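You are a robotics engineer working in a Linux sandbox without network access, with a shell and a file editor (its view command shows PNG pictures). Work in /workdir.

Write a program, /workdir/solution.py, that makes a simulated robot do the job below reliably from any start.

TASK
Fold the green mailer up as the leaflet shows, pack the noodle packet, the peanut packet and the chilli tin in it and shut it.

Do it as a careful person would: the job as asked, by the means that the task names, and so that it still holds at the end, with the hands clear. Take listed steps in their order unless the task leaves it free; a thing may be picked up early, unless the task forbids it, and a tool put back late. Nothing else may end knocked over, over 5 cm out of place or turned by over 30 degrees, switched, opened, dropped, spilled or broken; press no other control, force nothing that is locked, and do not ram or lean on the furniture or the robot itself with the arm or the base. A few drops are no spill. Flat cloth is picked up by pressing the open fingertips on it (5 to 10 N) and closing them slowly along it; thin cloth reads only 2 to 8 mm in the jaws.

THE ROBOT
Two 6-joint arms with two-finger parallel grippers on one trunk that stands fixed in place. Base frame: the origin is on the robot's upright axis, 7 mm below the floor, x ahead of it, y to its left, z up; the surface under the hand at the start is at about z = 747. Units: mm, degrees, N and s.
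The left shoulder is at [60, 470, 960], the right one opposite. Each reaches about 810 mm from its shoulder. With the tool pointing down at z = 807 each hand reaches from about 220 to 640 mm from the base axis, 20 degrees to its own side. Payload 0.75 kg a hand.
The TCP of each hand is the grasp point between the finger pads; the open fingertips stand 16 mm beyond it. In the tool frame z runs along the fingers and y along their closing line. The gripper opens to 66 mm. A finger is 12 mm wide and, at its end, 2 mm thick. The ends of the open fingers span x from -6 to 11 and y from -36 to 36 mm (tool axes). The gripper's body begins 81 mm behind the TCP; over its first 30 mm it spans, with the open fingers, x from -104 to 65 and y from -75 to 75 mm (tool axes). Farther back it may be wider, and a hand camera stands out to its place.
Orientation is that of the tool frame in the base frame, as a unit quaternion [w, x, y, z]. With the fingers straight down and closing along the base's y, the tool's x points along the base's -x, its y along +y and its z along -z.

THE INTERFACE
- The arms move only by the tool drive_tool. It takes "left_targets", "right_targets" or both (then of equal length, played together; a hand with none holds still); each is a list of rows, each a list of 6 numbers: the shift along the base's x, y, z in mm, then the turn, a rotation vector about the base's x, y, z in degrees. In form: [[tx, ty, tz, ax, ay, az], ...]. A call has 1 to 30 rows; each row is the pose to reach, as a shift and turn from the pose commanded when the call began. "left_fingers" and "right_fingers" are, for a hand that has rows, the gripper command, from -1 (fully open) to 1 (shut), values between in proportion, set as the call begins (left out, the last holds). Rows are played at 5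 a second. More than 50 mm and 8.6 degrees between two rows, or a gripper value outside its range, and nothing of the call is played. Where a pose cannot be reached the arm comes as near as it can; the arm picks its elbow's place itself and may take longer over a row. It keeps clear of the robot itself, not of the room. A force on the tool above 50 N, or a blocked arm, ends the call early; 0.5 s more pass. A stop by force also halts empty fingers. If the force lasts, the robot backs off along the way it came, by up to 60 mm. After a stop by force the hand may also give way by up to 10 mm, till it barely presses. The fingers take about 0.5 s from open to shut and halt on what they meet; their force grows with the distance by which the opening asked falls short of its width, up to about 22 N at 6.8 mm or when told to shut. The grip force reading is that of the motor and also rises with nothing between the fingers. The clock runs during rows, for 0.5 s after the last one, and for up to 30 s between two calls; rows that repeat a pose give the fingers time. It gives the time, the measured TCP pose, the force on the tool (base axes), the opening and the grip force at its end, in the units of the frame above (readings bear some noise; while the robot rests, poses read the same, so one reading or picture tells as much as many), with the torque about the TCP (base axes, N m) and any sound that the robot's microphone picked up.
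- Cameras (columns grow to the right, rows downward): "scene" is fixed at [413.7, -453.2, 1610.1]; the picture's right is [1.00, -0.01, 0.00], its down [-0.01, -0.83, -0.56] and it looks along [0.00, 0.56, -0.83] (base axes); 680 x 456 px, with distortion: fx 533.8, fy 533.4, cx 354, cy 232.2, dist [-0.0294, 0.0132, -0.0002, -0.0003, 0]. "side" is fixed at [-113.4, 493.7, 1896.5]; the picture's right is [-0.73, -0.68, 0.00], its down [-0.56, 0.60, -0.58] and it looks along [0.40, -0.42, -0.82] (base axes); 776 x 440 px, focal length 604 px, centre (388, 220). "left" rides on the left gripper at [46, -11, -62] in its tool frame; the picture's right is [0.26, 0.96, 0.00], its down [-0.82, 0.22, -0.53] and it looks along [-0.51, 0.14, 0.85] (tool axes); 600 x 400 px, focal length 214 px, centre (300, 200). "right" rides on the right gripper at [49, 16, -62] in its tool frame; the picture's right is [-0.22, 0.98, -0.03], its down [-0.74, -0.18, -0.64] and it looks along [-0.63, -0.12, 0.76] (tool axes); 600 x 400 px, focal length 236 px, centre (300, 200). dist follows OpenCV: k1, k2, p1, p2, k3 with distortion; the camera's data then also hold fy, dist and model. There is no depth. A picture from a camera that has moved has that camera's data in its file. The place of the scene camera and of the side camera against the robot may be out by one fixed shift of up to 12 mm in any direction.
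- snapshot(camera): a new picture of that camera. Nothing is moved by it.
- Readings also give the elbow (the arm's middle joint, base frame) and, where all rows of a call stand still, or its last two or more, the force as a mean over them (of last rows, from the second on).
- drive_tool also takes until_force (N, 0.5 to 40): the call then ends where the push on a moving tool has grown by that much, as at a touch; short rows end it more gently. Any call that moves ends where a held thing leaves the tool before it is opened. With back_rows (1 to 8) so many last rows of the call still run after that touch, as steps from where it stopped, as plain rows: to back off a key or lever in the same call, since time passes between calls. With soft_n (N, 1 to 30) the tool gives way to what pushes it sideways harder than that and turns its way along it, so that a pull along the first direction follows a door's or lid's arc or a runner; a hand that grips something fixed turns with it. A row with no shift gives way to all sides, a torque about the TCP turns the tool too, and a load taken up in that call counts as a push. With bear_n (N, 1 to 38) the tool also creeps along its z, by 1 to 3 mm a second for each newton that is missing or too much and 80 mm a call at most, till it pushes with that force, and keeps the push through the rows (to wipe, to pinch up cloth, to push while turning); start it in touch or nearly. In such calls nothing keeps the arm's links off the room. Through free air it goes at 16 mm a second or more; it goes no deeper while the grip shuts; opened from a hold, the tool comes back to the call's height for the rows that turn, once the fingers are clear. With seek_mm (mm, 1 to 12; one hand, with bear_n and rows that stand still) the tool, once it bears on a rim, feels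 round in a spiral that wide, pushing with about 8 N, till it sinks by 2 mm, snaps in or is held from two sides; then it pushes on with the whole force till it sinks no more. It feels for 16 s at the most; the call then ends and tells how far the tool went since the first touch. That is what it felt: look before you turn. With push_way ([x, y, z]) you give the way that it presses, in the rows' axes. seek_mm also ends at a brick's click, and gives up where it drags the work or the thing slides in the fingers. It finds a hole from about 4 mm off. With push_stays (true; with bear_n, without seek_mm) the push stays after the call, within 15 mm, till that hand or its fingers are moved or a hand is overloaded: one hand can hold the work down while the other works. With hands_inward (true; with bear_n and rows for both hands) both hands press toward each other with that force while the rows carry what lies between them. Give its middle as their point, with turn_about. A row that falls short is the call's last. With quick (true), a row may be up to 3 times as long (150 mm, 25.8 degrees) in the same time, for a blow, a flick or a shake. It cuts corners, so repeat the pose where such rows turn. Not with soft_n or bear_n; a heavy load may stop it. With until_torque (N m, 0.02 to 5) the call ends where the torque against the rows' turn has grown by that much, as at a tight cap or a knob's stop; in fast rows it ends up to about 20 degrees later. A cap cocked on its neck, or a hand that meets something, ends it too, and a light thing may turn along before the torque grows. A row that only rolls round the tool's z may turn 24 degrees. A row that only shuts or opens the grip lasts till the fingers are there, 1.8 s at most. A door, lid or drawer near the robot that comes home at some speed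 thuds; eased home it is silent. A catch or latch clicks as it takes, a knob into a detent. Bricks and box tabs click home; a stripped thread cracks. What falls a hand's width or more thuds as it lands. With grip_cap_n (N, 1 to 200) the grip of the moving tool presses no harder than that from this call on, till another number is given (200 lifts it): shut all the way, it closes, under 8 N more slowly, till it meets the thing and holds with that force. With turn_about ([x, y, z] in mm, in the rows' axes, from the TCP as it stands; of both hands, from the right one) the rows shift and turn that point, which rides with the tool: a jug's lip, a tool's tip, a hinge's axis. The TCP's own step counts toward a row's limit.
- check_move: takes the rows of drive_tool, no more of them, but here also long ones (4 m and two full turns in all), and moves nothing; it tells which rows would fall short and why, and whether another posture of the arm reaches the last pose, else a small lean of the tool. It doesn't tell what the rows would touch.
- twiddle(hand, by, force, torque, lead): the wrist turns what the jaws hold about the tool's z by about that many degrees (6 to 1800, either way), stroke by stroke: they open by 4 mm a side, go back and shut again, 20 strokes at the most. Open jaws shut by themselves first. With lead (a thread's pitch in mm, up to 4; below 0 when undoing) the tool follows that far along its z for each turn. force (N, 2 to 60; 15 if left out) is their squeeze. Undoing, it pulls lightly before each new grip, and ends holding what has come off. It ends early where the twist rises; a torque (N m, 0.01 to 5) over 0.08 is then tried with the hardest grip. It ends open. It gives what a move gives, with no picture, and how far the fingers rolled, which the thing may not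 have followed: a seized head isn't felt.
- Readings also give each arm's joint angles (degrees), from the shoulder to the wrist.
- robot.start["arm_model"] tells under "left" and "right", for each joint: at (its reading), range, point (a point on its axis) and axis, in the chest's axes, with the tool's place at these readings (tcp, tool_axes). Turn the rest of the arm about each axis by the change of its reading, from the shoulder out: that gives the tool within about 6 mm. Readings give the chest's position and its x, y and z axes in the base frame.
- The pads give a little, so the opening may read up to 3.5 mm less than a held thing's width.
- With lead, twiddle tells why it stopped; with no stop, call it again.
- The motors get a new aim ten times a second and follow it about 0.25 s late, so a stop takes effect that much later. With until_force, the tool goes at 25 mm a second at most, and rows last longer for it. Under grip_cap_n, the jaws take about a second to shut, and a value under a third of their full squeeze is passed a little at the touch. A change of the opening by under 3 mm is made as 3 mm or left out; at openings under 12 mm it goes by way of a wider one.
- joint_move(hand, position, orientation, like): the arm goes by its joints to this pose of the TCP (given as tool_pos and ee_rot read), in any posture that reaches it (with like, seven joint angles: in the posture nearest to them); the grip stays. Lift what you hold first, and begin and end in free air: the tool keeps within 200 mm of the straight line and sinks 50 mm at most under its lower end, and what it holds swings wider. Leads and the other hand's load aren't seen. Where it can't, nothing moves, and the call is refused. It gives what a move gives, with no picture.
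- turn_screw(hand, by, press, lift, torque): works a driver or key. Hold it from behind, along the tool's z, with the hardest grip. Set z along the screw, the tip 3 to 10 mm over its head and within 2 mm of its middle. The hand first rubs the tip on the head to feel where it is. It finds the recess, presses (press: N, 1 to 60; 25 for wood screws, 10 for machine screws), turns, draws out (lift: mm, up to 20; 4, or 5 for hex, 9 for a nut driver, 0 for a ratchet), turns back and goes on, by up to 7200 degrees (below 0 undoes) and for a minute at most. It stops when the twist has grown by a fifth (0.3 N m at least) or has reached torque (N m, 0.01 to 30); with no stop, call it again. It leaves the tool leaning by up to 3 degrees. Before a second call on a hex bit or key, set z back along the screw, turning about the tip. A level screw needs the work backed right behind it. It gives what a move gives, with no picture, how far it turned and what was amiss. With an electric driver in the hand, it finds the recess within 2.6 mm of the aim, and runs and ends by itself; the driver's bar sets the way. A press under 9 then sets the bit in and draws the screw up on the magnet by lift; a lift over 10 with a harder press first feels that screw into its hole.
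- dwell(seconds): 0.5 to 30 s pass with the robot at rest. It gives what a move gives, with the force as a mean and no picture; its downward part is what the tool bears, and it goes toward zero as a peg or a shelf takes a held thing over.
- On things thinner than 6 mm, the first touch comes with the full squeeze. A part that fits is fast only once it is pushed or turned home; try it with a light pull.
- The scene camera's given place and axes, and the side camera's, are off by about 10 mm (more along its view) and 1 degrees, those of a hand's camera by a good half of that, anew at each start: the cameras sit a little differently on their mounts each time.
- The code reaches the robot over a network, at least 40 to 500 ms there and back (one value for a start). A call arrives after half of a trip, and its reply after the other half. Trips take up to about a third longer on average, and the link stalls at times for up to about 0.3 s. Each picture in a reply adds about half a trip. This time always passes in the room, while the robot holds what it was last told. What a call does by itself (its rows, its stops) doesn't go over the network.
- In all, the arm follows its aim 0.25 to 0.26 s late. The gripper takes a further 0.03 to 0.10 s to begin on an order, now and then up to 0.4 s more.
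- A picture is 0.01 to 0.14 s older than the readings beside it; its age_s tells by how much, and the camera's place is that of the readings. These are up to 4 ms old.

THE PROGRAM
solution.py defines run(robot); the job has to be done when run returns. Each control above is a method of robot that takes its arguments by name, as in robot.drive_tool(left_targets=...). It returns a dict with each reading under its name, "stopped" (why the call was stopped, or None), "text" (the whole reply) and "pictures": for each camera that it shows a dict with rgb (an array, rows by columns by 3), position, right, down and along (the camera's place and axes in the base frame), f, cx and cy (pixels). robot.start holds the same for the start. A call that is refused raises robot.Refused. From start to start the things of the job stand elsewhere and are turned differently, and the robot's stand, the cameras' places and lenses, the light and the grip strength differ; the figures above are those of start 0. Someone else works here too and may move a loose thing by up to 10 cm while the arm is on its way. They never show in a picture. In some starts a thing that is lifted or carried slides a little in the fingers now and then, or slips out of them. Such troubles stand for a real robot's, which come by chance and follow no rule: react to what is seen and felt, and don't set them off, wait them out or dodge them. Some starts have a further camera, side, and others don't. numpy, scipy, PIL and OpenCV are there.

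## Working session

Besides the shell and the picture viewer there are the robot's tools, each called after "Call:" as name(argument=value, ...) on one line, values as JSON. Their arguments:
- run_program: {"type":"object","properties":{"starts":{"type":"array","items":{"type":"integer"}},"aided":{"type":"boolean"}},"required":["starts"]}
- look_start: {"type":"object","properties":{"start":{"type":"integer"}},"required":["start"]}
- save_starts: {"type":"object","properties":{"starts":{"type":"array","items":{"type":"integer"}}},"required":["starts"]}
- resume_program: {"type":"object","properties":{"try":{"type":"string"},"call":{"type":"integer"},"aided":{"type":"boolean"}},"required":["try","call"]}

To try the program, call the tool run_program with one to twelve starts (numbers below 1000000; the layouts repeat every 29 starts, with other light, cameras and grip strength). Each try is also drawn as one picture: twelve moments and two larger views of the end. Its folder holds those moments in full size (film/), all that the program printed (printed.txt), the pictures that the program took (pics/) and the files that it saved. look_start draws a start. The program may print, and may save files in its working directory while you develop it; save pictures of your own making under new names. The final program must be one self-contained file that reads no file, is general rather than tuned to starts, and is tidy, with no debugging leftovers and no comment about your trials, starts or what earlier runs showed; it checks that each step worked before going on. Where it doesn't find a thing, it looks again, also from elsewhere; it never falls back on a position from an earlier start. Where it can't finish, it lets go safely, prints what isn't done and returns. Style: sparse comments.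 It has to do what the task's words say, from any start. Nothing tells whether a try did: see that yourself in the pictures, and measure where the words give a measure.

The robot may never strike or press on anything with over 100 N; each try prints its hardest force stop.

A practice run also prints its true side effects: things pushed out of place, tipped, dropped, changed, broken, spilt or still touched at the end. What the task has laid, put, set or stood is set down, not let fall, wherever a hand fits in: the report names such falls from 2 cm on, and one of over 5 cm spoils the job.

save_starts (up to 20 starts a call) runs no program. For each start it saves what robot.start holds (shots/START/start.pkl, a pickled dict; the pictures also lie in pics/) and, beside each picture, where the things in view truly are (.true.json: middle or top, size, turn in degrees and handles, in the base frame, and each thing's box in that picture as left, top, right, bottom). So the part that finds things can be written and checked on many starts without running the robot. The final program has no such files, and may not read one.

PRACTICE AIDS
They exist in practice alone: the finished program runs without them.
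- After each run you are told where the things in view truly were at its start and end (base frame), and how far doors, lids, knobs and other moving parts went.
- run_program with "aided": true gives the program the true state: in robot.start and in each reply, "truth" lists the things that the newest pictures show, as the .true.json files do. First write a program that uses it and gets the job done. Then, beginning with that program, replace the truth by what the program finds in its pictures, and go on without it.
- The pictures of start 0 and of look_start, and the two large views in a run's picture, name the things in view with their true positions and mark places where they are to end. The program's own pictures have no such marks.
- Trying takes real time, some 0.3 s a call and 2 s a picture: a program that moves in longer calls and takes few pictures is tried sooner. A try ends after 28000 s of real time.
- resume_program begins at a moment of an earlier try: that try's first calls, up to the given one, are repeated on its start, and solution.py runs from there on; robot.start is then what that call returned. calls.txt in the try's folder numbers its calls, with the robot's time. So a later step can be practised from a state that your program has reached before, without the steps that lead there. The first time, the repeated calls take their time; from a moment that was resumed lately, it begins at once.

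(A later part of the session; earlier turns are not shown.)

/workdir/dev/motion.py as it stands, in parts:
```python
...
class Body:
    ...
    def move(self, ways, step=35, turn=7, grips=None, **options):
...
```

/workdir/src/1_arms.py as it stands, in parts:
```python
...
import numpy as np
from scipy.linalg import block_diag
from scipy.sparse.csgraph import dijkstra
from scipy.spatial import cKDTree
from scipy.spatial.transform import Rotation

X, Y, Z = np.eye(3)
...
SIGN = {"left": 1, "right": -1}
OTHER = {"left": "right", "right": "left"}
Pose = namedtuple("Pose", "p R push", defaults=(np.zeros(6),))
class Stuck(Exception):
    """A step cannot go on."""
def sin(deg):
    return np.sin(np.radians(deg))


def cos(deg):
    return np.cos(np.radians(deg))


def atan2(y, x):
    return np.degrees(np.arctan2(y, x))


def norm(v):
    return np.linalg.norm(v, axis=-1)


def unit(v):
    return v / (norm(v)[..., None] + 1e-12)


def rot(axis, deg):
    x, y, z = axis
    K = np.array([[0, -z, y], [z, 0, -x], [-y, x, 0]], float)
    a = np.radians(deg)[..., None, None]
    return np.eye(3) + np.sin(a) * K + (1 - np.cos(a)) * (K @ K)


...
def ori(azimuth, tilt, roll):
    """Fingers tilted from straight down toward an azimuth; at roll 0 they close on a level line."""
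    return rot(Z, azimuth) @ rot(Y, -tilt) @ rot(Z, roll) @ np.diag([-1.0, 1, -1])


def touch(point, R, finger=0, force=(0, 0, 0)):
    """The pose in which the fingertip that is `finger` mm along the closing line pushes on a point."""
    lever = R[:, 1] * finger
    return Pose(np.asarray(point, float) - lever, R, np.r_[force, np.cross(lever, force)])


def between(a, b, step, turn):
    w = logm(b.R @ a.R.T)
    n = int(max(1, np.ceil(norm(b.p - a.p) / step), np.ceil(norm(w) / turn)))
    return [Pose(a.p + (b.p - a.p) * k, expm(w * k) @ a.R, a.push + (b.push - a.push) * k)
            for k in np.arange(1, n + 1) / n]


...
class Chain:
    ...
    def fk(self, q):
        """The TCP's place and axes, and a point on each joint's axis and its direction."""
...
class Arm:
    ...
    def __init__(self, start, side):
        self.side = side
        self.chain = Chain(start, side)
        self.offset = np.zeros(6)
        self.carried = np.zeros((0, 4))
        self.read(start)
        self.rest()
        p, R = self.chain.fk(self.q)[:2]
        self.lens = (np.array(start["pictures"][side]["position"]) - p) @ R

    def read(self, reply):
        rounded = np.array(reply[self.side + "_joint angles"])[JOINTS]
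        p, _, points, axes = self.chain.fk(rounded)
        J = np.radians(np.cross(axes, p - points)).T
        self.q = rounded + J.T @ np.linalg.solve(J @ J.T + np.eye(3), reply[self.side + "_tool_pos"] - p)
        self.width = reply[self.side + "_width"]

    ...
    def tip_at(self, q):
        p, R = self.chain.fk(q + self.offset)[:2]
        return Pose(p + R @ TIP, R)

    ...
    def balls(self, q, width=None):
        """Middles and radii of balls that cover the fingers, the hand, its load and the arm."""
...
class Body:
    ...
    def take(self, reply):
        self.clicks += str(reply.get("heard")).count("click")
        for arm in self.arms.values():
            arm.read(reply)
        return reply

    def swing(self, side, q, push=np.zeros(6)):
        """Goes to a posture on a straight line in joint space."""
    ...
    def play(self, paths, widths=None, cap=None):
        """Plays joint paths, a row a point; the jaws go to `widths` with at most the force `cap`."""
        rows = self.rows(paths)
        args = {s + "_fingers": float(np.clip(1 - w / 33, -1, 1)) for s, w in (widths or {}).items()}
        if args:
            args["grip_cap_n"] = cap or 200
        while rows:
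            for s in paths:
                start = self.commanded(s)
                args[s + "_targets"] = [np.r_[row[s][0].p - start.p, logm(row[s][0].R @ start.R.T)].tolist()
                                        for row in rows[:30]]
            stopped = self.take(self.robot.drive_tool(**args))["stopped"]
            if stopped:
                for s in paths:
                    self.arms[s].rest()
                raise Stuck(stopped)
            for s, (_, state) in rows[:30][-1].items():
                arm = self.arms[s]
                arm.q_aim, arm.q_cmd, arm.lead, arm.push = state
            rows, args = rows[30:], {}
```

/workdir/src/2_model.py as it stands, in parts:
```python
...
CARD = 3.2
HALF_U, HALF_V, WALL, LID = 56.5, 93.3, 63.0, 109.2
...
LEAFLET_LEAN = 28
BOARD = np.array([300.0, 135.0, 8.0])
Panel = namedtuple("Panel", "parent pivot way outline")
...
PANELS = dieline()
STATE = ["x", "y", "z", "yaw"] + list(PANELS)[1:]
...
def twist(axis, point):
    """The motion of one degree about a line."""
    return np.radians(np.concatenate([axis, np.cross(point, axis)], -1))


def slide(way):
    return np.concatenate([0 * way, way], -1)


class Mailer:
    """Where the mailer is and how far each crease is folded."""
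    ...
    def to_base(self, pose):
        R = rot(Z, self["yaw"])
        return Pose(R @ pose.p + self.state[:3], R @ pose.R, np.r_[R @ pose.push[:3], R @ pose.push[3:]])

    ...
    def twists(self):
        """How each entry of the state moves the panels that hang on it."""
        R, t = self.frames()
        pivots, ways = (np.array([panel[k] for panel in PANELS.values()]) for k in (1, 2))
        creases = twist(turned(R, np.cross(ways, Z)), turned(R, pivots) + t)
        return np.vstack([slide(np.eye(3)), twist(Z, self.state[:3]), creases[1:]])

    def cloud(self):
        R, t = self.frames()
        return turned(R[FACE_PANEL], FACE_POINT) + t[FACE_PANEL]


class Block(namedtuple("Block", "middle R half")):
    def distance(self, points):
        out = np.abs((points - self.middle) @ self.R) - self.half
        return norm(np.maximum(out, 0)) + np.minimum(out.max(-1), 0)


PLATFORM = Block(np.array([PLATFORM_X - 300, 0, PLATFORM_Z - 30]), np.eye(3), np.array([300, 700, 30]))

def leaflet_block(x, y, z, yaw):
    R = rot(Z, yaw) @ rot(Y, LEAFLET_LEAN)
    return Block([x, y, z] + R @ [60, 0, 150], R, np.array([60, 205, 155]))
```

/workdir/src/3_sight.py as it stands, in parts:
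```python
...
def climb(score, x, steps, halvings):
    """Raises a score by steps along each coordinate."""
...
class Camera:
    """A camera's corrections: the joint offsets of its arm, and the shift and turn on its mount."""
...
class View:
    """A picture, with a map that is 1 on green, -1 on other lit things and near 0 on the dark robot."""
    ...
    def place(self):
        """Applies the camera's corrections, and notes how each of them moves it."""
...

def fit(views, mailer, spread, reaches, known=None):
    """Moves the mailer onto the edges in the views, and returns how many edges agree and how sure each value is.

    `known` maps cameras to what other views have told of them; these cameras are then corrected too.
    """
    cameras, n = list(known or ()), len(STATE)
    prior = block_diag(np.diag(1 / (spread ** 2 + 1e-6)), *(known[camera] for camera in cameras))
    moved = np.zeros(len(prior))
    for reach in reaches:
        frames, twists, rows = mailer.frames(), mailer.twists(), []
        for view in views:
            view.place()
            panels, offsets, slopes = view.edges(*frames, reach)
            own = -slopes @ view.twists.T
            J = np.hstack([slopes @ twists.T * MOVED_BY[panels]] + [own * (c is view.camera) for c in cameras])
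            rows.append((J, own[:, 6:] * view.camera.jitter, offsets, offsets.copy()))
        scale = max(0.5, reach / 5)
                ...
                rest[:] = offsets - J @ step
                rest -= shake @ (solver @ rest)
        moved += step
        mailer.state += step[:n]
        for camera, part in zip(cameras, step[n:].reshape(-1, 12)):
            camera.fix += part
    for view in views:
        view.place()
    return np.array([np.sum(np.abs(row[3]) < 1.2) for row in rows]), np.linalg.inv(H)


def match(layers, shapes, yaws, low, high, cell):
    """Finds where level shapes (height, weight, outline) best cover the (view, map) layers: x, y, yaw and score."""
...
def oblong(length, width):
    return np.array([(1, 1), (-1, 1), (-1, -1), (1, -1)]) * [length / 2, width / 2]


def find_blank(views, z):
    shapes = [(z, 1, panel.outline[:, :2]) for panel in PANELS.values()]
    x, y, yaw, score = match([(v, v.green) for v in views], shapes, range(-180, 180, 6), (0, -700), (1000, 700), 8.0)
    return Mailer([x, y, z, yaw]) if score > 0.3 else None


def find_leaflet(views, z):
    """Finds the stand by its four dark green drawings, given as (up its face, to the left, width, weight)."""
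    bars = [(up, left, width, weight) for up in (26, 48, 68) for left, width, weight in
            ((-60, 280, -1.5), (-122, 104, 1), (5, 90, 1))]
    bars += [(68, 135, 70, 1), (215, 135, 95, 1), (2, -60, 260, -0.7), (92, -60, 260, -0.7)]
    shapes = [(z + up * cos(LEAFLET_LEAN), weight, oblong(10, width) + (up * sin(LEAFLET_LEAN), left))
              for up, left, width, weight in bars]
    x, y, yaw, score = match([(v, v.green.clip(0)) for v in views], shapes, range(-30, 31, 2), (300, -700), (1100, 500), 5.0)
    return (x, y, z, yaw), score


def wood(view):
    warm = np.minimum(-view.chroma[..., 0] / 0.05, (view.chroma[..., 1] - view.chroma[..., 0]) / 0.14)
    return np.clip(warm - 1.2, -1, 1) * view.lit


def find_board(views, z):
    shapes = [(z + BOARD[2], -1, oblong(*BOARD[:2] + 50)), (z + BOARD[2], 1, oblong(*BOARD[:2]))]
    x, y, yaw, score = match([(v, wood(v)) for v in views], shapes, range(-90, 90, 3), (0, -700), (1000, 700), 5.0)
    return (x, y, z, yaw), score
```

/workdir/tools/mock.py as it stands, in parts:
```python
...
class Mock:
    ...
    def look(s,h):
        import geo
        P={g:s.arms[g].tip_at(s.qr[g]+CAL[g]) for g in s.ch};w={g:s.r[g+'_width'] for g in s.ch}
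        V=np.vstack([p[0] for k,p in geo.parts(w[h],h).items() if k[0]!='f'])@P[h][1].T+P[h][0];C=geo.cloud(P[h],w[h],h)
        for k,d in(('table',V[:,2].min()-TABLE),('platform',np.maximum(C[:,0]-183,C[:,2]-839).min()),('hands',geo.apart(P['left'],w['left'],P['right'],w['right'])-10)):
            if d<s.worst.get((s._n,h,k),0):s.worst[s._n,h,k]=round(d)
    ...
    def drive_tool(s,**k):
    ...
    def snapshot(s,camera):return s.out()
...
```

```bash
cd /workdir && cat > src/4_moves.py <<'E'
# ---------------------------------------------------------------- hand movements, in the mailer's frame

# Poses, the jaws' opening and force limit, the longest step, and the opening below which the card has slipped off.
Move = namedtuple("Move", "poses width cap step least", defaults=(None, None, 30, 0))


def crease_moment(angle, rest=0):
    return 5.07 * np.clip(angle - rest, 0, 0.38 * angle + 9)


def press_down(u, v, R, width, z=5.5):
    return [Move([touch((u, v, z + up), R) for up in (25, 12, 3, 3, 0)], width)]


def pinch_wall(side):
    s = SIGN[side]
    R = rot(V, -44) @ ori(-90 * s, 0, 90 * s)
    return [Move([touch((-35, 100 * s, 105), R), touch((-35, 90 * s, 85), R), touch((2, 90 * s, 45), R)], 30),
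            Move([touch((2, 90 * s, 45), R)] * 4, 0)]


def free_edge(name, u, v, roll):
    """Poses with the outer fingertip against the cut edge of a panel, by the panel's angle."""
    _, pivot, way, _ = PANELS[name]

    def edge(angle, inward=0, down=0, out=2, up=0, tilt=7):
        point = pivot + rot(np.cross(way, Z), angle) @ ((u, v, 0) - pivot) + out * way + up * Z
        return touch(point, ori(atan2(-way[1], -way[0]), tilt, roll), 33 * np.sign(roll), -inward * way - down * Z)
    return edge


def prise(edge, force, lift):
    """Sets a fingertip on the table, closes it softly against the edge and lifts that by friction."""
    return [
        Move([edge(0, out=4, up=up) for up in (40, 15, 8, 2.5)] + [edge(0, 0, down, 4) for down in (1, 3)], 66),
        Move([edge(0, 3, down) for down in (3, 2, 1, 1, 3, 6, 13, 22, 22, 22, 22, 22, 13, 5, 3, 2, 1)]
             + [edge(angle, 3) for angle in (0, 1, 2, 3, 3)], 22, 2),
        Move([edge(3, out=4)] * 3 + [edge(0, 0, down, 4) for down in (0, 1, 3)], 66),
        Move([edge(0, 3, down) for down in (3, 2, 1, 1, 3, 6, 6)], 22, 2, least=30),
        Move([edge(0, force + 1, down) for down in (4, 3, 2, 1)]
             + [edge(angle, force + 1) for angle in (0, 1, 2, 4)] + lift, 22, force, least=26)]


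def fork(angle, r, v, rest=None, force=(0, 0, 0), up=0):
    """The lower finger lies under the lid, r from the back wall's crease."""
    wall = rot(-V, angle)
    point = HALF_U * U + wall @ [r, v, up - np.interp(angle, (0, 8, 85), (0.3, 8, 4))]
    R = ori(*(np.interp(angle, (10, 85, 115), k) for k in ((82, 95, 97), (60, 68, 68), (-90, -15, 12))))
    return touch(point, R, -33, force if rest is None else wall[:, 2] * crease_moment(angle, rest) / 85)


def fork_lid(now, top):
    """Lifts lid and back wall; while they lie flat, the way under them leads through a prised-up wing."""
    if now < 12:
        now, edge = 0, free_edge("right wing", 187, -136.1, -90)
        entry = prise(edge, 2, [edge(a, 3, up=min(0.6 * a, 7)) for a in (*range(6, 28, 3), 27, 27, 27)]) + [
            Move([edge(24, up=5), edge(10, out=12, up=3)], 66),
            Move([fork(0, 100, -150, up=8), fork(0, 100, -146, force=(0, 0, -2))], step=12),
            Move([fork(0, 95, -120, force=(0, 0, -2)), fork(0, 90, -76, force=(0, 2, -1))], step=5)]
    else:
        entry = [Move([fork(now - 4, 86, -170), fork(now - 4, 86, -73)], 66, step=20)]
    rest = 0.61 * (top - 16)
    return entry + [
        Move([fork(a, 90 - a / 10, a / 12 - 76, now) for a in [*np.arange(now + 6, top, 6.8)] + [top] * 8]),
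        Move([fork(a, 80, -68, rest) for a in np.linspace(top - 10, rest - 5, 6)] + [fork(rest - 5, 80, -170)])]


def poke(angle, rest=180, extra=0, r=None, v=None):
    """The shut fingertips push on the outside of the lid or the back wall."""
    r = r or np.interp(angle, (30, 118, 152), (102, 68, 56))
    v = v or np.interp(angle, (36, 118), (-76, -60))
    wall = rot(-V, angle)
    R = ori(np.interp(angle, (40, 80, 150), (128, 130, 105)), np.interp(angle, (40, 120, 160), (72, 70, 55)), -90)
    return touch(HALF_U * U + wall @ [r, v, -6], R, 0, wall[:, 2] * (crease_moment(angle, rest) / r + extra))


def overbend_back(now):
    back = [poke(a, 82, r=np.interp(a, (80, 152), (48, 56))) for a in np.linspace(146, 72, 10)]
    return [Move([poke(now - 5, v=-170)] * 3 + [poke(now - 5)], 0),
            Move([poke(a, now) for a in np.arange(now, 133, 6)]),
            Move([poke(a, 30, (a - 135) / 2) for a in np.repeat((138, 146, 152), 6)]),
            Move(back + [poke(62, r=50, v=-200)])]


def raise_front():
    edge = free_edge("front", -119.4, 30, 90)

    def rim(angle):
        R = ori(0, np.interp(angle, (36, 60, 78), (17.4, 19, 16)), 90)
        depth = np.interp(angle, (36, 50, 60, 70), (0, 4, 10, 17))
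        return touch(rot(V, angle) @ [-WALL, 30, -1.6] - HALF_U * U + depth * R[:, 2], R, 31, 5 * U)

    def face(angle, share=1.0, up=0):
        wall, R = rot(V, angle), ori(0, np.interp(angle, (75, 140), (16, 24)), 90)
        return touch(wall @ [-45, 30, -2] - HALF_U * U + up * Z, R, 17, wall[:, 2] * share * crease_moment(angle) / 45)

    lift = [edge(a, 5, tilt=7 + 0.4 * max(0, a - 10)) for a in (6, 8, 10, 12, 15, 18, 21, 24, 28, 32, 36)]
    return prise(edge, 4, lift) + [
        Move([rim(a) for a in np.linspace(40, 64, 6)]),
        Move([face(a) for a in [*np.linspace(74, 134, 10)] + [141] * 12], 34),
        Move([face(a, a / 70 - 1) for a in np.linspace(134, 70, 8)] + [face(66, 0, 50)])]


def fold_ear(side, end, wall, top):
    """Sweeps an ear inward; `end` is 1 at the back wall and -1 at the front wall."""
    s = SIGN[side]

    def ear(angle):
        inward, lean = 38 * sin(angle) - 5 * cos(angle), wall + np.interp(angle, (20, 110), (0, 6))
        azimuth, roll = (np.interp(angle, (30, 100), k) for k in (((92, 68), (-8, 0)) if end > 0 else ((94, 90), (8, 12))))
        return touch((end * (HALF_U + 14 * cos(lean) - inward * sin(lean)), s * (90 + 38 * cos(angle) + 5 * sin(angle)),
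                      max(9, 14 * sin(lean) + inward * cos(lean))), ori(-s * azimuth, 47, s * roll))

    def beside(pose):
        return touch((pose.p[0], 165 * s, pose.p[2] + 10), pose.R)

    first = ear(-18)
    near = beside(first) if end > 0 else touch((first.p[0] - 14, first.p[1], 80), first.R)
    return [Move([near, first], 0, step=22),
            Move([ear(a) for a in [*range(-8, top, 10)] + [top] * 12]),
            Move([ear(a) for a in range(top - 15, 40, -15)] + [beside(ear(45))])]


def nip_ear(side, end):
    """Pinches an ear flat against its wall, so that it comes to rest square."""
    def jaws(v, inward):
        R = rot(V, 4 * end)
        return touch(end * HALF_U * U + R @ [-end * inward, SIGN[side] * v, 33], R @ ori(-90 * SIGN[side], 60, 0))
    return [Move([jaws(150, 10), jaws(68, 10)], 40, step=15),
            Move([jaws(68, k) for k in (8, 6, 4, 2, 2, 2, 2, 2, 2, 2)], 0, 12),
            Move([jaws(68, 6), jaws(68, 12), jaws(150, 12)], 44)]


def draw_ears():
    """Closes the jaws on top of both right ears, which pulls the front and back walls upright."""
    def jaws(z, down=0, v=-84):
        return touch((0, v, z), ori(90, 60, 0), 0, -down * Z)
    return [Move([jaws(85, v=-130), jaws(75), jaws(66), jaws(63, 2), jaws(62, 4)], 66)] + [
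        Move([jaws(z, down)] * 3, width) for width, z, down in ((52, 60, 5), (40, 57, 5), (28, 54, 5), (18, 50, 8), (8, 46, 8))]


def side_hand(side, tilt, lean):
    return rot(V, -lean) @ ori(-90 * SIGN[side], tilt, 90 * SIGN[side])


def raise_side(side):
    s = SIGN[side]
    edge = free_edge(side + " outer", 0, 224.6 * s, 90 * s)

    def under(angle, r, tilt, lean):
        return touch((0, s * (HALF_V + r * cos(angle)), r * sin(angle)), side_hand(side, tilt, lean), 23 * s)

    up = [(34, 111, 25, 0), (45, 107, 38, 0), (60, 106, 40, 0), (75, 106, 40, 5), (90, 106, 40, 10)]
    down = [(85, 110, 40, 10), (65, 116, 35, 10), (45, 120, 30, 10), (35, 145, 25, 10)]
    return prise(edge, 3, [edge(a, 4, tilt=7 + 0.6 * max(0, a - 6)) for a in (5, *range(6, 25, 2))]) + [
        Move([under(*k) for k in up + [(100, 106, 40, 10)] * 6], 46, step=12),
        Move([under(*k) for k in down], step=20)]


def inner_wall(outer, bend, r, out):
    """(v, z) of a point outside the inner wall, which is bent by `bend` against the outer one."""
    return sum(length * np.array([cos(a), sin(a)]) for length, a in (
        (HALF_V, 0), (WALL, outer), (6.9, outer + bend / 2), (r, outer + bend), (out, outer + bend - 90)))


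def roll_over(side, bends, lean, r=42, down=0):
    """One finger backs the outer wall while the other leads the inner wall round."""
    poses = []
    for bend in bends + bends[-1:] * 2:
        v, z = inner_wall(90, bend, r, 1.6)
        width, tilt = min(66, np.hypot(94.9 - v, z + r - WALL)), min(52, atan2(z + r - WALL, 94.9 - v))
        poses.append(touch((0, SIGN[side] * v, z), side_hand(side, tilt, lean), -SIGN[side] * width / 2, -down * Z))
    return Move(poses, width, step=12)


def begin_roll(side):
    def behind(width, *stages):
        return Move([touch(np.r_[0, inner_wall(outer, bend, r, 2.5) * [SIGN[side], 1]], side_hand(side, tilt, 15),
                           -SIGN[side] * width / 2) for outer, bend, r, tilt in stages], width, step=15)
    return [behind(30, (30, 0, 85, 25), (20, 0, 70, 50), (25, 8, 42, 50), (55, 10, 42, 52)),
            behind(66, (65, 12, 42, 52), (80, 16, 42, 52), (90, 25, 42, 52)),
            roll_over(side, [45, 65, 85], 15), roll_over(side, [100], 20), roll_over(side, [115], 26)]


def astride(side, down, tilt=0, lean=0):
    return touch((-3, 90.5 * SIGN[side], 27), side_hand(side, tilt - 2, 24 + lean), 0, -down * Z)


def finish_roll(side):
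    return [roll_over(side, [bend], 27, 41, 2) for bend in (135, 150, 163)] + [Move([astride(side, 2)] * 5, 0)]


def seat_tabs(side):
    """Presses the pinched wall down, then rocks it both ways."""
    return [Move([astride(side, down) for down in (6, 12, 18, 24, 24, 24)]),
            Move([astride(side, 24, tilt) for tilt in (4, 4, -4, -4, 0)]),
            Move([astride(side, 24, 0, lean) for lean in (6, 6, -2, -2, 0)]),
            Move([astride(side, down) for down in (30, 30, 30, 20, 10, 10)])]


def nip_wing(side):
    """Sweeps a wing of the upright lid inward and pinches it flat against the lid."""
    s = SIGN[side]

    def jaws(v, inward, z=129, azimuth=0):
        return touch((HALF_U + 2.2 - inward, s * v, z), ori(-s * (90 + azimuth), 75, 0))

    def wing(angle):
        inward = 41 * sin(angle) - 5 * cos(angle) + np.interp(angle, (0, 30, 60, 95), (0, 12, 10, 0))
        return jaws(82 + 41 * cos(angle) + 5 * sin(angle), inward, 122, np.interp(angle, (0, 50), (12, 0)))

    return [Move([jaws(165, -25, 122, 12)] * 2 + [wing(a) for a in (-25, *range(-10, 121, 10), 125, 125, 125)], 0, step=15),
            Move([wing(100), wing(70), jaws(130, 34), jaws(130, 10)], step=15),
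            Move([jaws(130, 10)] * 2 + [jaws(55, 10)], 40, step=12),
            Move([jaws(55, k) for k in (8, 6, 4, 2, 2, 2, 2, 2, 2, 2)], 0),
            Move([jaws(55, 6), jaws(55, 12), jaws(140, 12)], 44)]


def on_tuck(lid, tuck, point):
    """A point given from the tuck's crease (outward, left, toward its end), and the tuck's axes."""
    R = rot(-V, lid + tuck)
    return [HALF_U, 0, WALL] + rot(-V, lid) @ Z * LID + R @ point, R


def fold_tuck(now, top):
    def jaws(angle, v=-52, d=40):
        point, R = on_tuck(min(4, angle / 10) - 1, angle, [0, v, d])
        return touch(point, R @ ori(90, 72, -180))
    rest = 0.61 * (top - 15)
    return [Move([jaws(now, -130, 45), jaws(now)], 40), Move([jaws(now)] * 3, 0),
            Move([jaws(a) for a in [*np.arange(now, top, 7)] + [top] * 4 + [*np.arange(top - 7, rest, -7)]]),
            Move([jaws(rest), jaws(rest), jaws(rest, -150, 60)], 30)]


def shut_lid(tuck):
    """The front finger holds the tuck bent in while the rear one swings the lid down."""
    def front(lid, angle, gap=0, width=58):
        return touch(on_tuck(lid, angle, [1.6 + gap, 0, 39])[0], rot(V, 16) @ ori(90, 18, 0), width / 2)

    def rear(lid, tilt=None, down=0):
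        R = rot(-V, lid - 28 if tilt is None else tilt) @ ori(90, np.interp(lid, (12, 50), (18, 0)), 0)
        return touch([HALF_U, 0, WALL] + rot(-V, lid) @ [1.6, 0, 75], R, -21, -down * Z)

    return [Move([front(0, tuck, 35), front(0, tuck, 15)], 58),
            Move([front(*k) for k in ((0, tuck), (5, 76), (10, 92), (12, 105), (12, 114))], step=10),
            Move([front(12, 115, width=42)] * 3, 42),
            Move([rear(a) for a in (20, 30, 40, 50, 58, 68)], step=10),
            Move([rear(70, 25), rear(76, 10), rear(84, 0)], step=8),
            Move([rear(90, 0, down) for down in (0, 4, 8, 12, 12, 12)], step=6),
            Move([rear(84, -15), touch((-50, 0, 160), ori(90, 0, 0))], step=15)]


HOLD_BASE = press_down(12, 62, ori(-82, 38, 0), 55)
HOLD_FRONT = press_down(-48, 60, ori(-42, 42, 0), 66)
HOLD_EAR = press_down(-90, 116, ori(-70, 38, 0), 46)
HOLD_SIDE = press_down(0, 154, ori(-86, 40, 0), 66)
HOLD_MIDDLE = press_down(40, 0, ori(60, 0, 120), 66, 2)
HOLD_INSIDE = [Move([touch((-8, -30, 90), ori(60, 10, 120))], 50)] + press_down(-8, -30, ori(60, 10, 120), 50, 3)
E
python3 - <<'E'
s=open('/workdir/src/3_sight.py').read()
i=s.index('def find_leaflet')
s=s[:i]+'''def find_leaflet(views, z):
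    """Finds the stand by its dark green drawings, given as bars (up its face, to the left, width, weight)."""
    bars = [(up, *bar) for up in (26, 48, 68) for bar in ((-60, 280, -1.5), (-122, 104, 1), (5, 90, 1))]
    bars += [(68, 135, 70, 1), (215, 135, 95, 1), (2, -60, 260, -0.7), (92, -60, 260, -0.7)]
    shapes = [(z + up * cos(LEAFLET_LEAN), weight, oblong(10, width) + (up * sin(LEAFLET_LEAN), left))
              for up, left, width, weight in bars]
    layers = [(view, view.green.clip(0)) for view in views]
    x, y, yaw, score = match(layers, shapes, range(-30, 31, 2), (300, -700), (1100, 500), 5.0)
    R = rot(Z, yaw) @ rot(Y, LEAFLET_LEAN)
    return Block([x, y, z] + R @ [60, 0, 150], R, np.array([60, 205, 155])) if score * len(views) > 0.5 else None


def wood(view):
    warm = np.minimum(-view.chroma[..., 0] / 0.05, (view.chroma[..., 1] - view.chroma[..., 0]) / 0.14)
    return np.clip(warm - 1.2, -1, 1) * view.lit


def find_board(views, z):
    """The board, as high as the goods on it."""
    layers = [(view, wood(view)) for view in views]

    def search(size, *region):
        return *match(layers, [(z + BOARD, -1, oblong(*size + 40)), (z + BOARD, 1, oblong(*size))], *region), size

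    *at, yaw, score, size = search(np.array([300, 140]), range(-90, 90, 4), (0, -700), (1000, 700), 6.0)
    region = yaw + np.arange(-3, 4, 1.5), np.subtract(at, 220), np.add(at, 220), 3.0
    sizes = np.array(list(product((280, 300, 320), (130, 140, 150))))
    *at, yaw, score, size = max((search(size, *region) for size in sizes), key=lambda found: found[3])
    return Block(np.r_[at, z], rot(Z, yaw), np.r_[size / 2, BOARD + 20]) if score > 0.3 else None
'''
open('/workdir/src/3_sight.py','w').write(s)
s=open('/workdir/src/2_model.py').read()
s=s[:s.index('\n\ndef leaflet_block')].replace('BOARD = np.array([300.0, 135.0, 8.0])','BOARD = 8.5')
open('/workdir/src/2_model.py','w').write(s)
E
cat > src/5_cell.py <<'E'
# ---------------------------------------------------------------- looking and getting about

def key_poses(moves):
    """A few poses that stand for the moves, as arrays."""
    poses = [pose for move in moves for pose in move.poses]
    kept = poses[:1]
    for pose in poses:
        if norm(pose.p - kept[-1].p) > 20 or np.trace(pose.R.T @ kept[-1].R) < 2.98:
            kept += between(kept[-1], pose, 60, 16)
    return Pose(np.array([pose.p for pose in kept]), np.array([pose.R for pose in kept]))


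def ease(arm, p, R):
    """For each posture of the wrist, the joint path through the poses and its room to limits and gimbal lock."""
    q, room = arm.postures(p, R)
    jump = np.abs(np.diff(q, axis=1, prepend=q[:, :1])).max(-1)
    return q, np.min([room, 1.5 * np.abs(q[..., 4]) - 6, (70 - jump).clip(-10)], 0).min(-1)


class Cell(Body):
    """The robot with what it has seen on the table."""

    def __init__(self, robot):
        super().__init__(robot)
        self.cameras = {name: Camera(self.arms.get(name)) for name in robot.start["pictures"]}
        self.fixed = [name for name in self.cameras if name not in self.arms]
        self.mailer = None
        self.table = None
        self.blocks = {"platform": PLATFORM}
        self.margin = 45
        self.rng = np.random.default_rng(0)

    def view(self, name):
        return View(self.cameras[name], self.robot.snapshot(camera=name)["pictures"][name])

    def gauge(self, side):
        """A function of postures that gives the arm's balls and their gaps to each kind of obstacle."""
        arm, other = self.arms[side], self.arms[OTHER[side]]
        card, (others, sizes) = cKDTree(self.mailer.cloud()), other.balls(other.q)

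        def gaps(q, width=None):
            middles, radii = arm.balls(q, width)
            apart = (cdist(middles.reshape(-1, 3), others) - sizes).min(1).reshape(middles.shape[:-1])
            distances = [middles[..., 2] - self.mailer["z"] - CLUTTER, apart,
                         card.query(middles, distance_upper_bound=120)[0].clip(0, 120) - CARD]
            return middles, np.stack(distances + [b.distance(middles) for b in self.blocks.values()], -1) - radii[:, None]
        return gaps

    def route(self, side, goal, direct=True):
        """Postures that lead to the goal clear of everything; near either end its own gaps are enough."""
        arm, gaps = self.arms[side], self.gauge(side)
        ends = [gaps(q) for q in (arm.q, goal)]

        def free(q):
            middles, gap = gaps(q)
            need = np.min([g - 4 + 0.2 * norm(middles - m)[..., None] for m, g in ends], 0)
            return (gap >= np.minimum(need, self.margin)).all((1, 2))

        def clear(a, b):
            q = np.linspace(a, b, int(np.abs(b - a) @ [0.5, 0.5, 0.4, 0.2, 0.2, 0.1]) + 3)
            return free(q[2::5]).all() and free(q).all()

        if direct and clear(arm.q, goal):
            return [goal]
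        shares = self.rng.uniform(-0.6, 1.6, (400, 2)).clip(0, 1).repeat(3, 1)
        nodes = arm.q + shares * (goal - arm.q) + self.rng.normal(size=(400, 6)) * self.rng.uniform(3, 35, (400, 1))
        for q in (arm.q, goal):
            p, R, _ = arm.tip_at(q)
            away = self.rng.uniform(0, 1, (40, 3)) ** 2 @ [150 * Z, -120 * R[:, 2], 150 * SIGN[side] * Y]
            nodes = np.vstack([nodes, arm.postures(p + away, R)[0].reshape(-1, 6)])
        nodes = nodes.clip(arm.chain.low + 8, arm.chain.high - 8)
        tips = arm.chain.fk(nodes)[0]
        nodes = nodes[(tips[:, 0] > 120) & (tips[:, 0] < 720) & (tips[:, 2] < 1200) & (nodes[:, 2] < 160)]
        nodes = np.vstack([arm.q, goal, nodes[free(nodes)]])
        costs, passed = cdist(nodes, nodes) + 40, set()
        costs[0, 1] = costs[1, 0] = 0
        for _ in range(600):
            before, path = dijkstra(costs, indices=1, return_predecessors=True)[1], [0]
            if before[0] < 0:
                break
            while path[-1] != 1:
                a, b = path[-1], before[path[-1]]
                if (a, b) not in passed and not clear(nodes[a], nodes[b]):
                    costs[a, b] = costs[b, a] = 0
                    break
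                passed.add((a, b))
                path.append(b)
            else:
                return nodes[path[1:]]
        raise Stuck(f"the {side} arm has no free way")

    def travel(self, side, goal, tries=3):
        arm = self.arms[side]
        try:
            stops = list(self.route(side, goal, tries == 3))
            while stops:
                tips = arm.chain.fk(np.linspace(arm.q_aim, stops[0], 9))[0]
                if norm(tips - np.linspace(tips[0], tips[-1], 9)).max() > 130 or tips[:, 2].min() < tips[::8, 2].min() - 25:
                    stops.insert(0, (arm.q_aim + stops[0]) / 2)
                else:
                    self.swing(side, stops.pop(0))
        except Stuck:
            if tries == 1:
                raise
            self.travel(side, goal, tries - 1)

    def park(self, side):
        q = self.arms[side].postures(np.array([340, 440 * SIGN[side], 960]), ori(0, 0, 0))[0]
        self.travel(side, q[np.abs(q[:, 3]).argmin()])

    def viewpoints(self, view, target, heights, count=600):
        """Free postures in which a hand's camera has the target in the part of its picture beside the fingers."""
        arm = view.camera.arm
        tip = arm.tip_at(view.q)
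        at = target + np.c_[self.rng.uniform(-0.8, 0.8, (count, 2)), np.ones(count)] * self.rng.uniform(*heights, (count, 1))
        along = unit(target - at)
        right = unit(np.cross(self.rng.normal(size=(count, 3)), along))
        R = np.stack([right, np.cross(along, right), along], 2) @ rot(X, -14) @ view.R.T @ tip.R
        q, room = arm.postures(at + R @ tip.R.T @ (tip.p - view.p), R)
        q = q[(room > 10) & (R[:, 2, 2] < -0.35)]
        return q[self.gauge(arm.side)(q)[1].min((1, 2)) > self.margin]

    def telling_postures(self, view, count):
        """The postures whose pictures of the blank tell most about an arm's joint offsets."""
        arm = view.camera.arm
        middle = self.mailer.to_base(touch((50, 20 * SIGN[arm.side], 0), np.eye(3))).p
        postures = self.viewpoints(view, middle, (140, 300))
        p, R, points, axes = arm.chain.fk(postures + arm.offset)
        lens, own = (p + R @ arm.lens)[:, None], np.swapaxes(R, 1, 2)
        blank = np.broadcast_to(self.mailer.twists()[:4], (len(p), 4, 6))
        T = np.concatenate([twist(axes, points), slide(own), twist(own, lens), blank], 1)
        blur = (norm(lens - middle)[..., None] / 220) ** 1.5
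        J = np.concatenate([T[..., :3] / 0.003, (T[..., 3:] + np.cross(T[..., :3], lens)) / blur], 2)
        gains, known, chosen = J @ np.swapaxes(J, 1, 2), np.diag(np.r_[view.camera.spread, 9, 9, 9, 2] ** -2.0), []
        for _ in range(min(count, len(p))):
            worth = np.linalg.slogdet(known + gains)[1]
            worth[chosen] = -np.inf
            chosen.append(worth.argmax())
            known = known + gains[chosen[-1]]
        return list(postures[chosen])

    def first_sight(self, views):
        """Finds the blank, the leaflet and the board, and corrects the cameras roughly."""
        fixed = [view for view in views if not view.camera.arm]
        self.mailer = find_blank(fixed, TABLE) or find_blank(views, TABLE) or self.mailer
        if not self.mailer:
            raise Stuck("the mailer is not in sight")
        frames = self.mailer.frames()
        for view in views:
            def cover(offset):
                view.camera.fix[:6] = offset
                view.place()
                return view.cover(*frames)
            if view.camera.arm:
                cover(climb(cover, view.camera.fix[:6].copy(), [0, 0, 0, 4, 4, 4], 3))
        self.adjust(views, (20, 12, 8, 5, 3, 3))

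    def adjust(self, views, reaches):
        spread = np.r_[30, 30, 8, 5, np.zeros(len(STATE) - 4)]
        agree = fit(views, self.mailer, spread, reaches, self.cameras.values())[0]
        wide = [view for view in views if view.p[2] > self.mailer["z"] + 300]
        for name, find in (("leaflet", find_leaflet), ("board", find_board)):
            block = find(wide, self.mailer["z"] - CARD / 2)
            if block:
                self.blocks[name] = block
        return agree

    def calibrate(self):
        """Learns the errors of arms and cameras from pictures of the flat blank."""
        first = {name: View(self.cameras[name], data) for name, data in self.robot.start["pictures"].items()}
        views = list(first.values())
        self.first_sight(views)
        self.park("left")
        for _ in range(3):
            for side in ("right", "left"):
                arm, postures = self.arms[side], self.telling_postures(first[side], 8)
                while postures:
                    postures.sort(key=lambda q: norm(q - arm.q))
                    self.travel(side, postures.pop(0))
                    views.append(self.view(side))
                self.park(side)
            before = self.mailer.cloud()
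            last = self.look()
            if norm(self.mailer.cloud() - before).max() < 4:
                break
            views = last
        if np.median(self.adjust(views + last, (30, 20, 12, 8, 5, 3, 3))) < 60 or len(self.blocks) < 3:
            raise Stuck("the cameras do not show the table well enough")
        board = self.blocks["board"]
        self.table = np.vstack([self.mailer.cloud()[::5, :2], oblong(*2 * board.half[:2]) @ board.R[:2, :2].T + board.middle[:2]])
        self.margin = 22

    def look(self, *creases):
        """Finds the mailer again, and measures the named creases."""
        views = [self.view(name) for name in self.fixed]
        asked = [STATE.index(name) for name in creases]

        def cover(state):
            frames = Mailer(state).frames()
            return sum(view.cover(*frames) for view in views)

        def better(state, other, gain):
            return other if cover(other) > cover(state) + gain else state

        state, steps = self.mailer.state, np.zeros(len(STATE))
        steps[[0, 1, 3]] = 48, 48, 16
        state = better(state, climb(cover, state, steps, 4), 12)
        for k in asked:
            state = better(state, max((np.r_[state[:k], a, state[k + 1:]] for a in range(0, 121, 8)), key=cover), 2)
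        spread = np.r_[5, 5, 0.3, 3, np.where(np.abs(state[4:]) < 3, 0.7, 2.5)]
        spread[asked] = 8
        seen = Mailer(state)
        doubt = fit(views, seen, spread, (8, 5, 3, 3))[1]
        if (doubt[[0, 1, 3]] > [1.0, 1.0, 0.6]).any():
            fit(views + [self.view(side) for side in SIGN], seen, spread, (10, 6, 4, 3))
        kept = [0, 1, 3] + asked
        self.mailer.state[kept] = seen.state[kept]
        return views
E
python3 - <<'E'
s=open('/workdir/src/3_sight.py').read()
s=s.replace('''def fit(views, mailer, spread, reaches, known=None):
    """Moves the mailer onto the edges in the views, and returns how many edges agree and how sure each value is.

    `known` maps cameras to what other views have told of them; these cameras are then corrected too.
    """
    cameras, n = list(known or ()), len(STATE)
    prior = block_diag(np.diag(1 / (spread ** 2 + 1e-6)), *(known[camera] for camera in cameras))
    moved = np.zeros(len(prior))
''','''def fit(views, mailer, spread, reaches, cameras=()):
    """Moves the mailer, and the given cameras, onto the edges in the views.

    Returns how many edges agree in each view, and the doubt left in the mailer's state.
    """
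    n = len(STATE)
    prior = np.diag(1 / (np.concatenate([spread] + [camera.spread for camera in cameras]) ** 2 + 1e-6))
    moved = np.concatenate([np.zeros(n)] + [camera.fix for camera in cameras])
''').replace('np.linalg.inv(H)\n','np.sqrt(np.diag(np.linalg.inv(H)))\n')
open('/workdir/src/3_sight.py','w').write(s)
s=open('/workdir/src/1_arms.py').read()
s=s.replace('from scipy.linalg import block_diag\n','').replace('from scipy.spatial import cKDTree\n','from scipy.spatial import cKDTree\nfrom scipy.spatial.distance import cdist\n')
i=s.index('            stopped = self.take(self.robot.drive_tool')
s=s[:i]+'''            stopped = self.take(self.robot.drive_tool(**args))["stopped"]
            played = int(re.findall(r"\\d+|$", stopped)[0] or 1) if stopped else 30
            for s, (_, state) in rows[:played][-1].items():
                arm = self.arms[s]
                arm.q_aim, arm.q_cmd, arm.lead, arm.push = state
                if stopped:
                    arm.rest()
            if stopped and "left the tool" not in stopped:
                raise Stuck(stopped)
            rows, args = rows[played:] or (rows[-1:] if stopped else []), {}
'''
open('/workdir/src/1_arms.py','w').write(s)
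s=open('/workdir/src/2_model.py').read()
s=s.replace('BOARD = 8.5','TABLE, BOARD, CLUTTER = 741, 8.5, 30')
open('/workdir/src/2_model.py','w').write(s)
E
```

```text
(no output)
```

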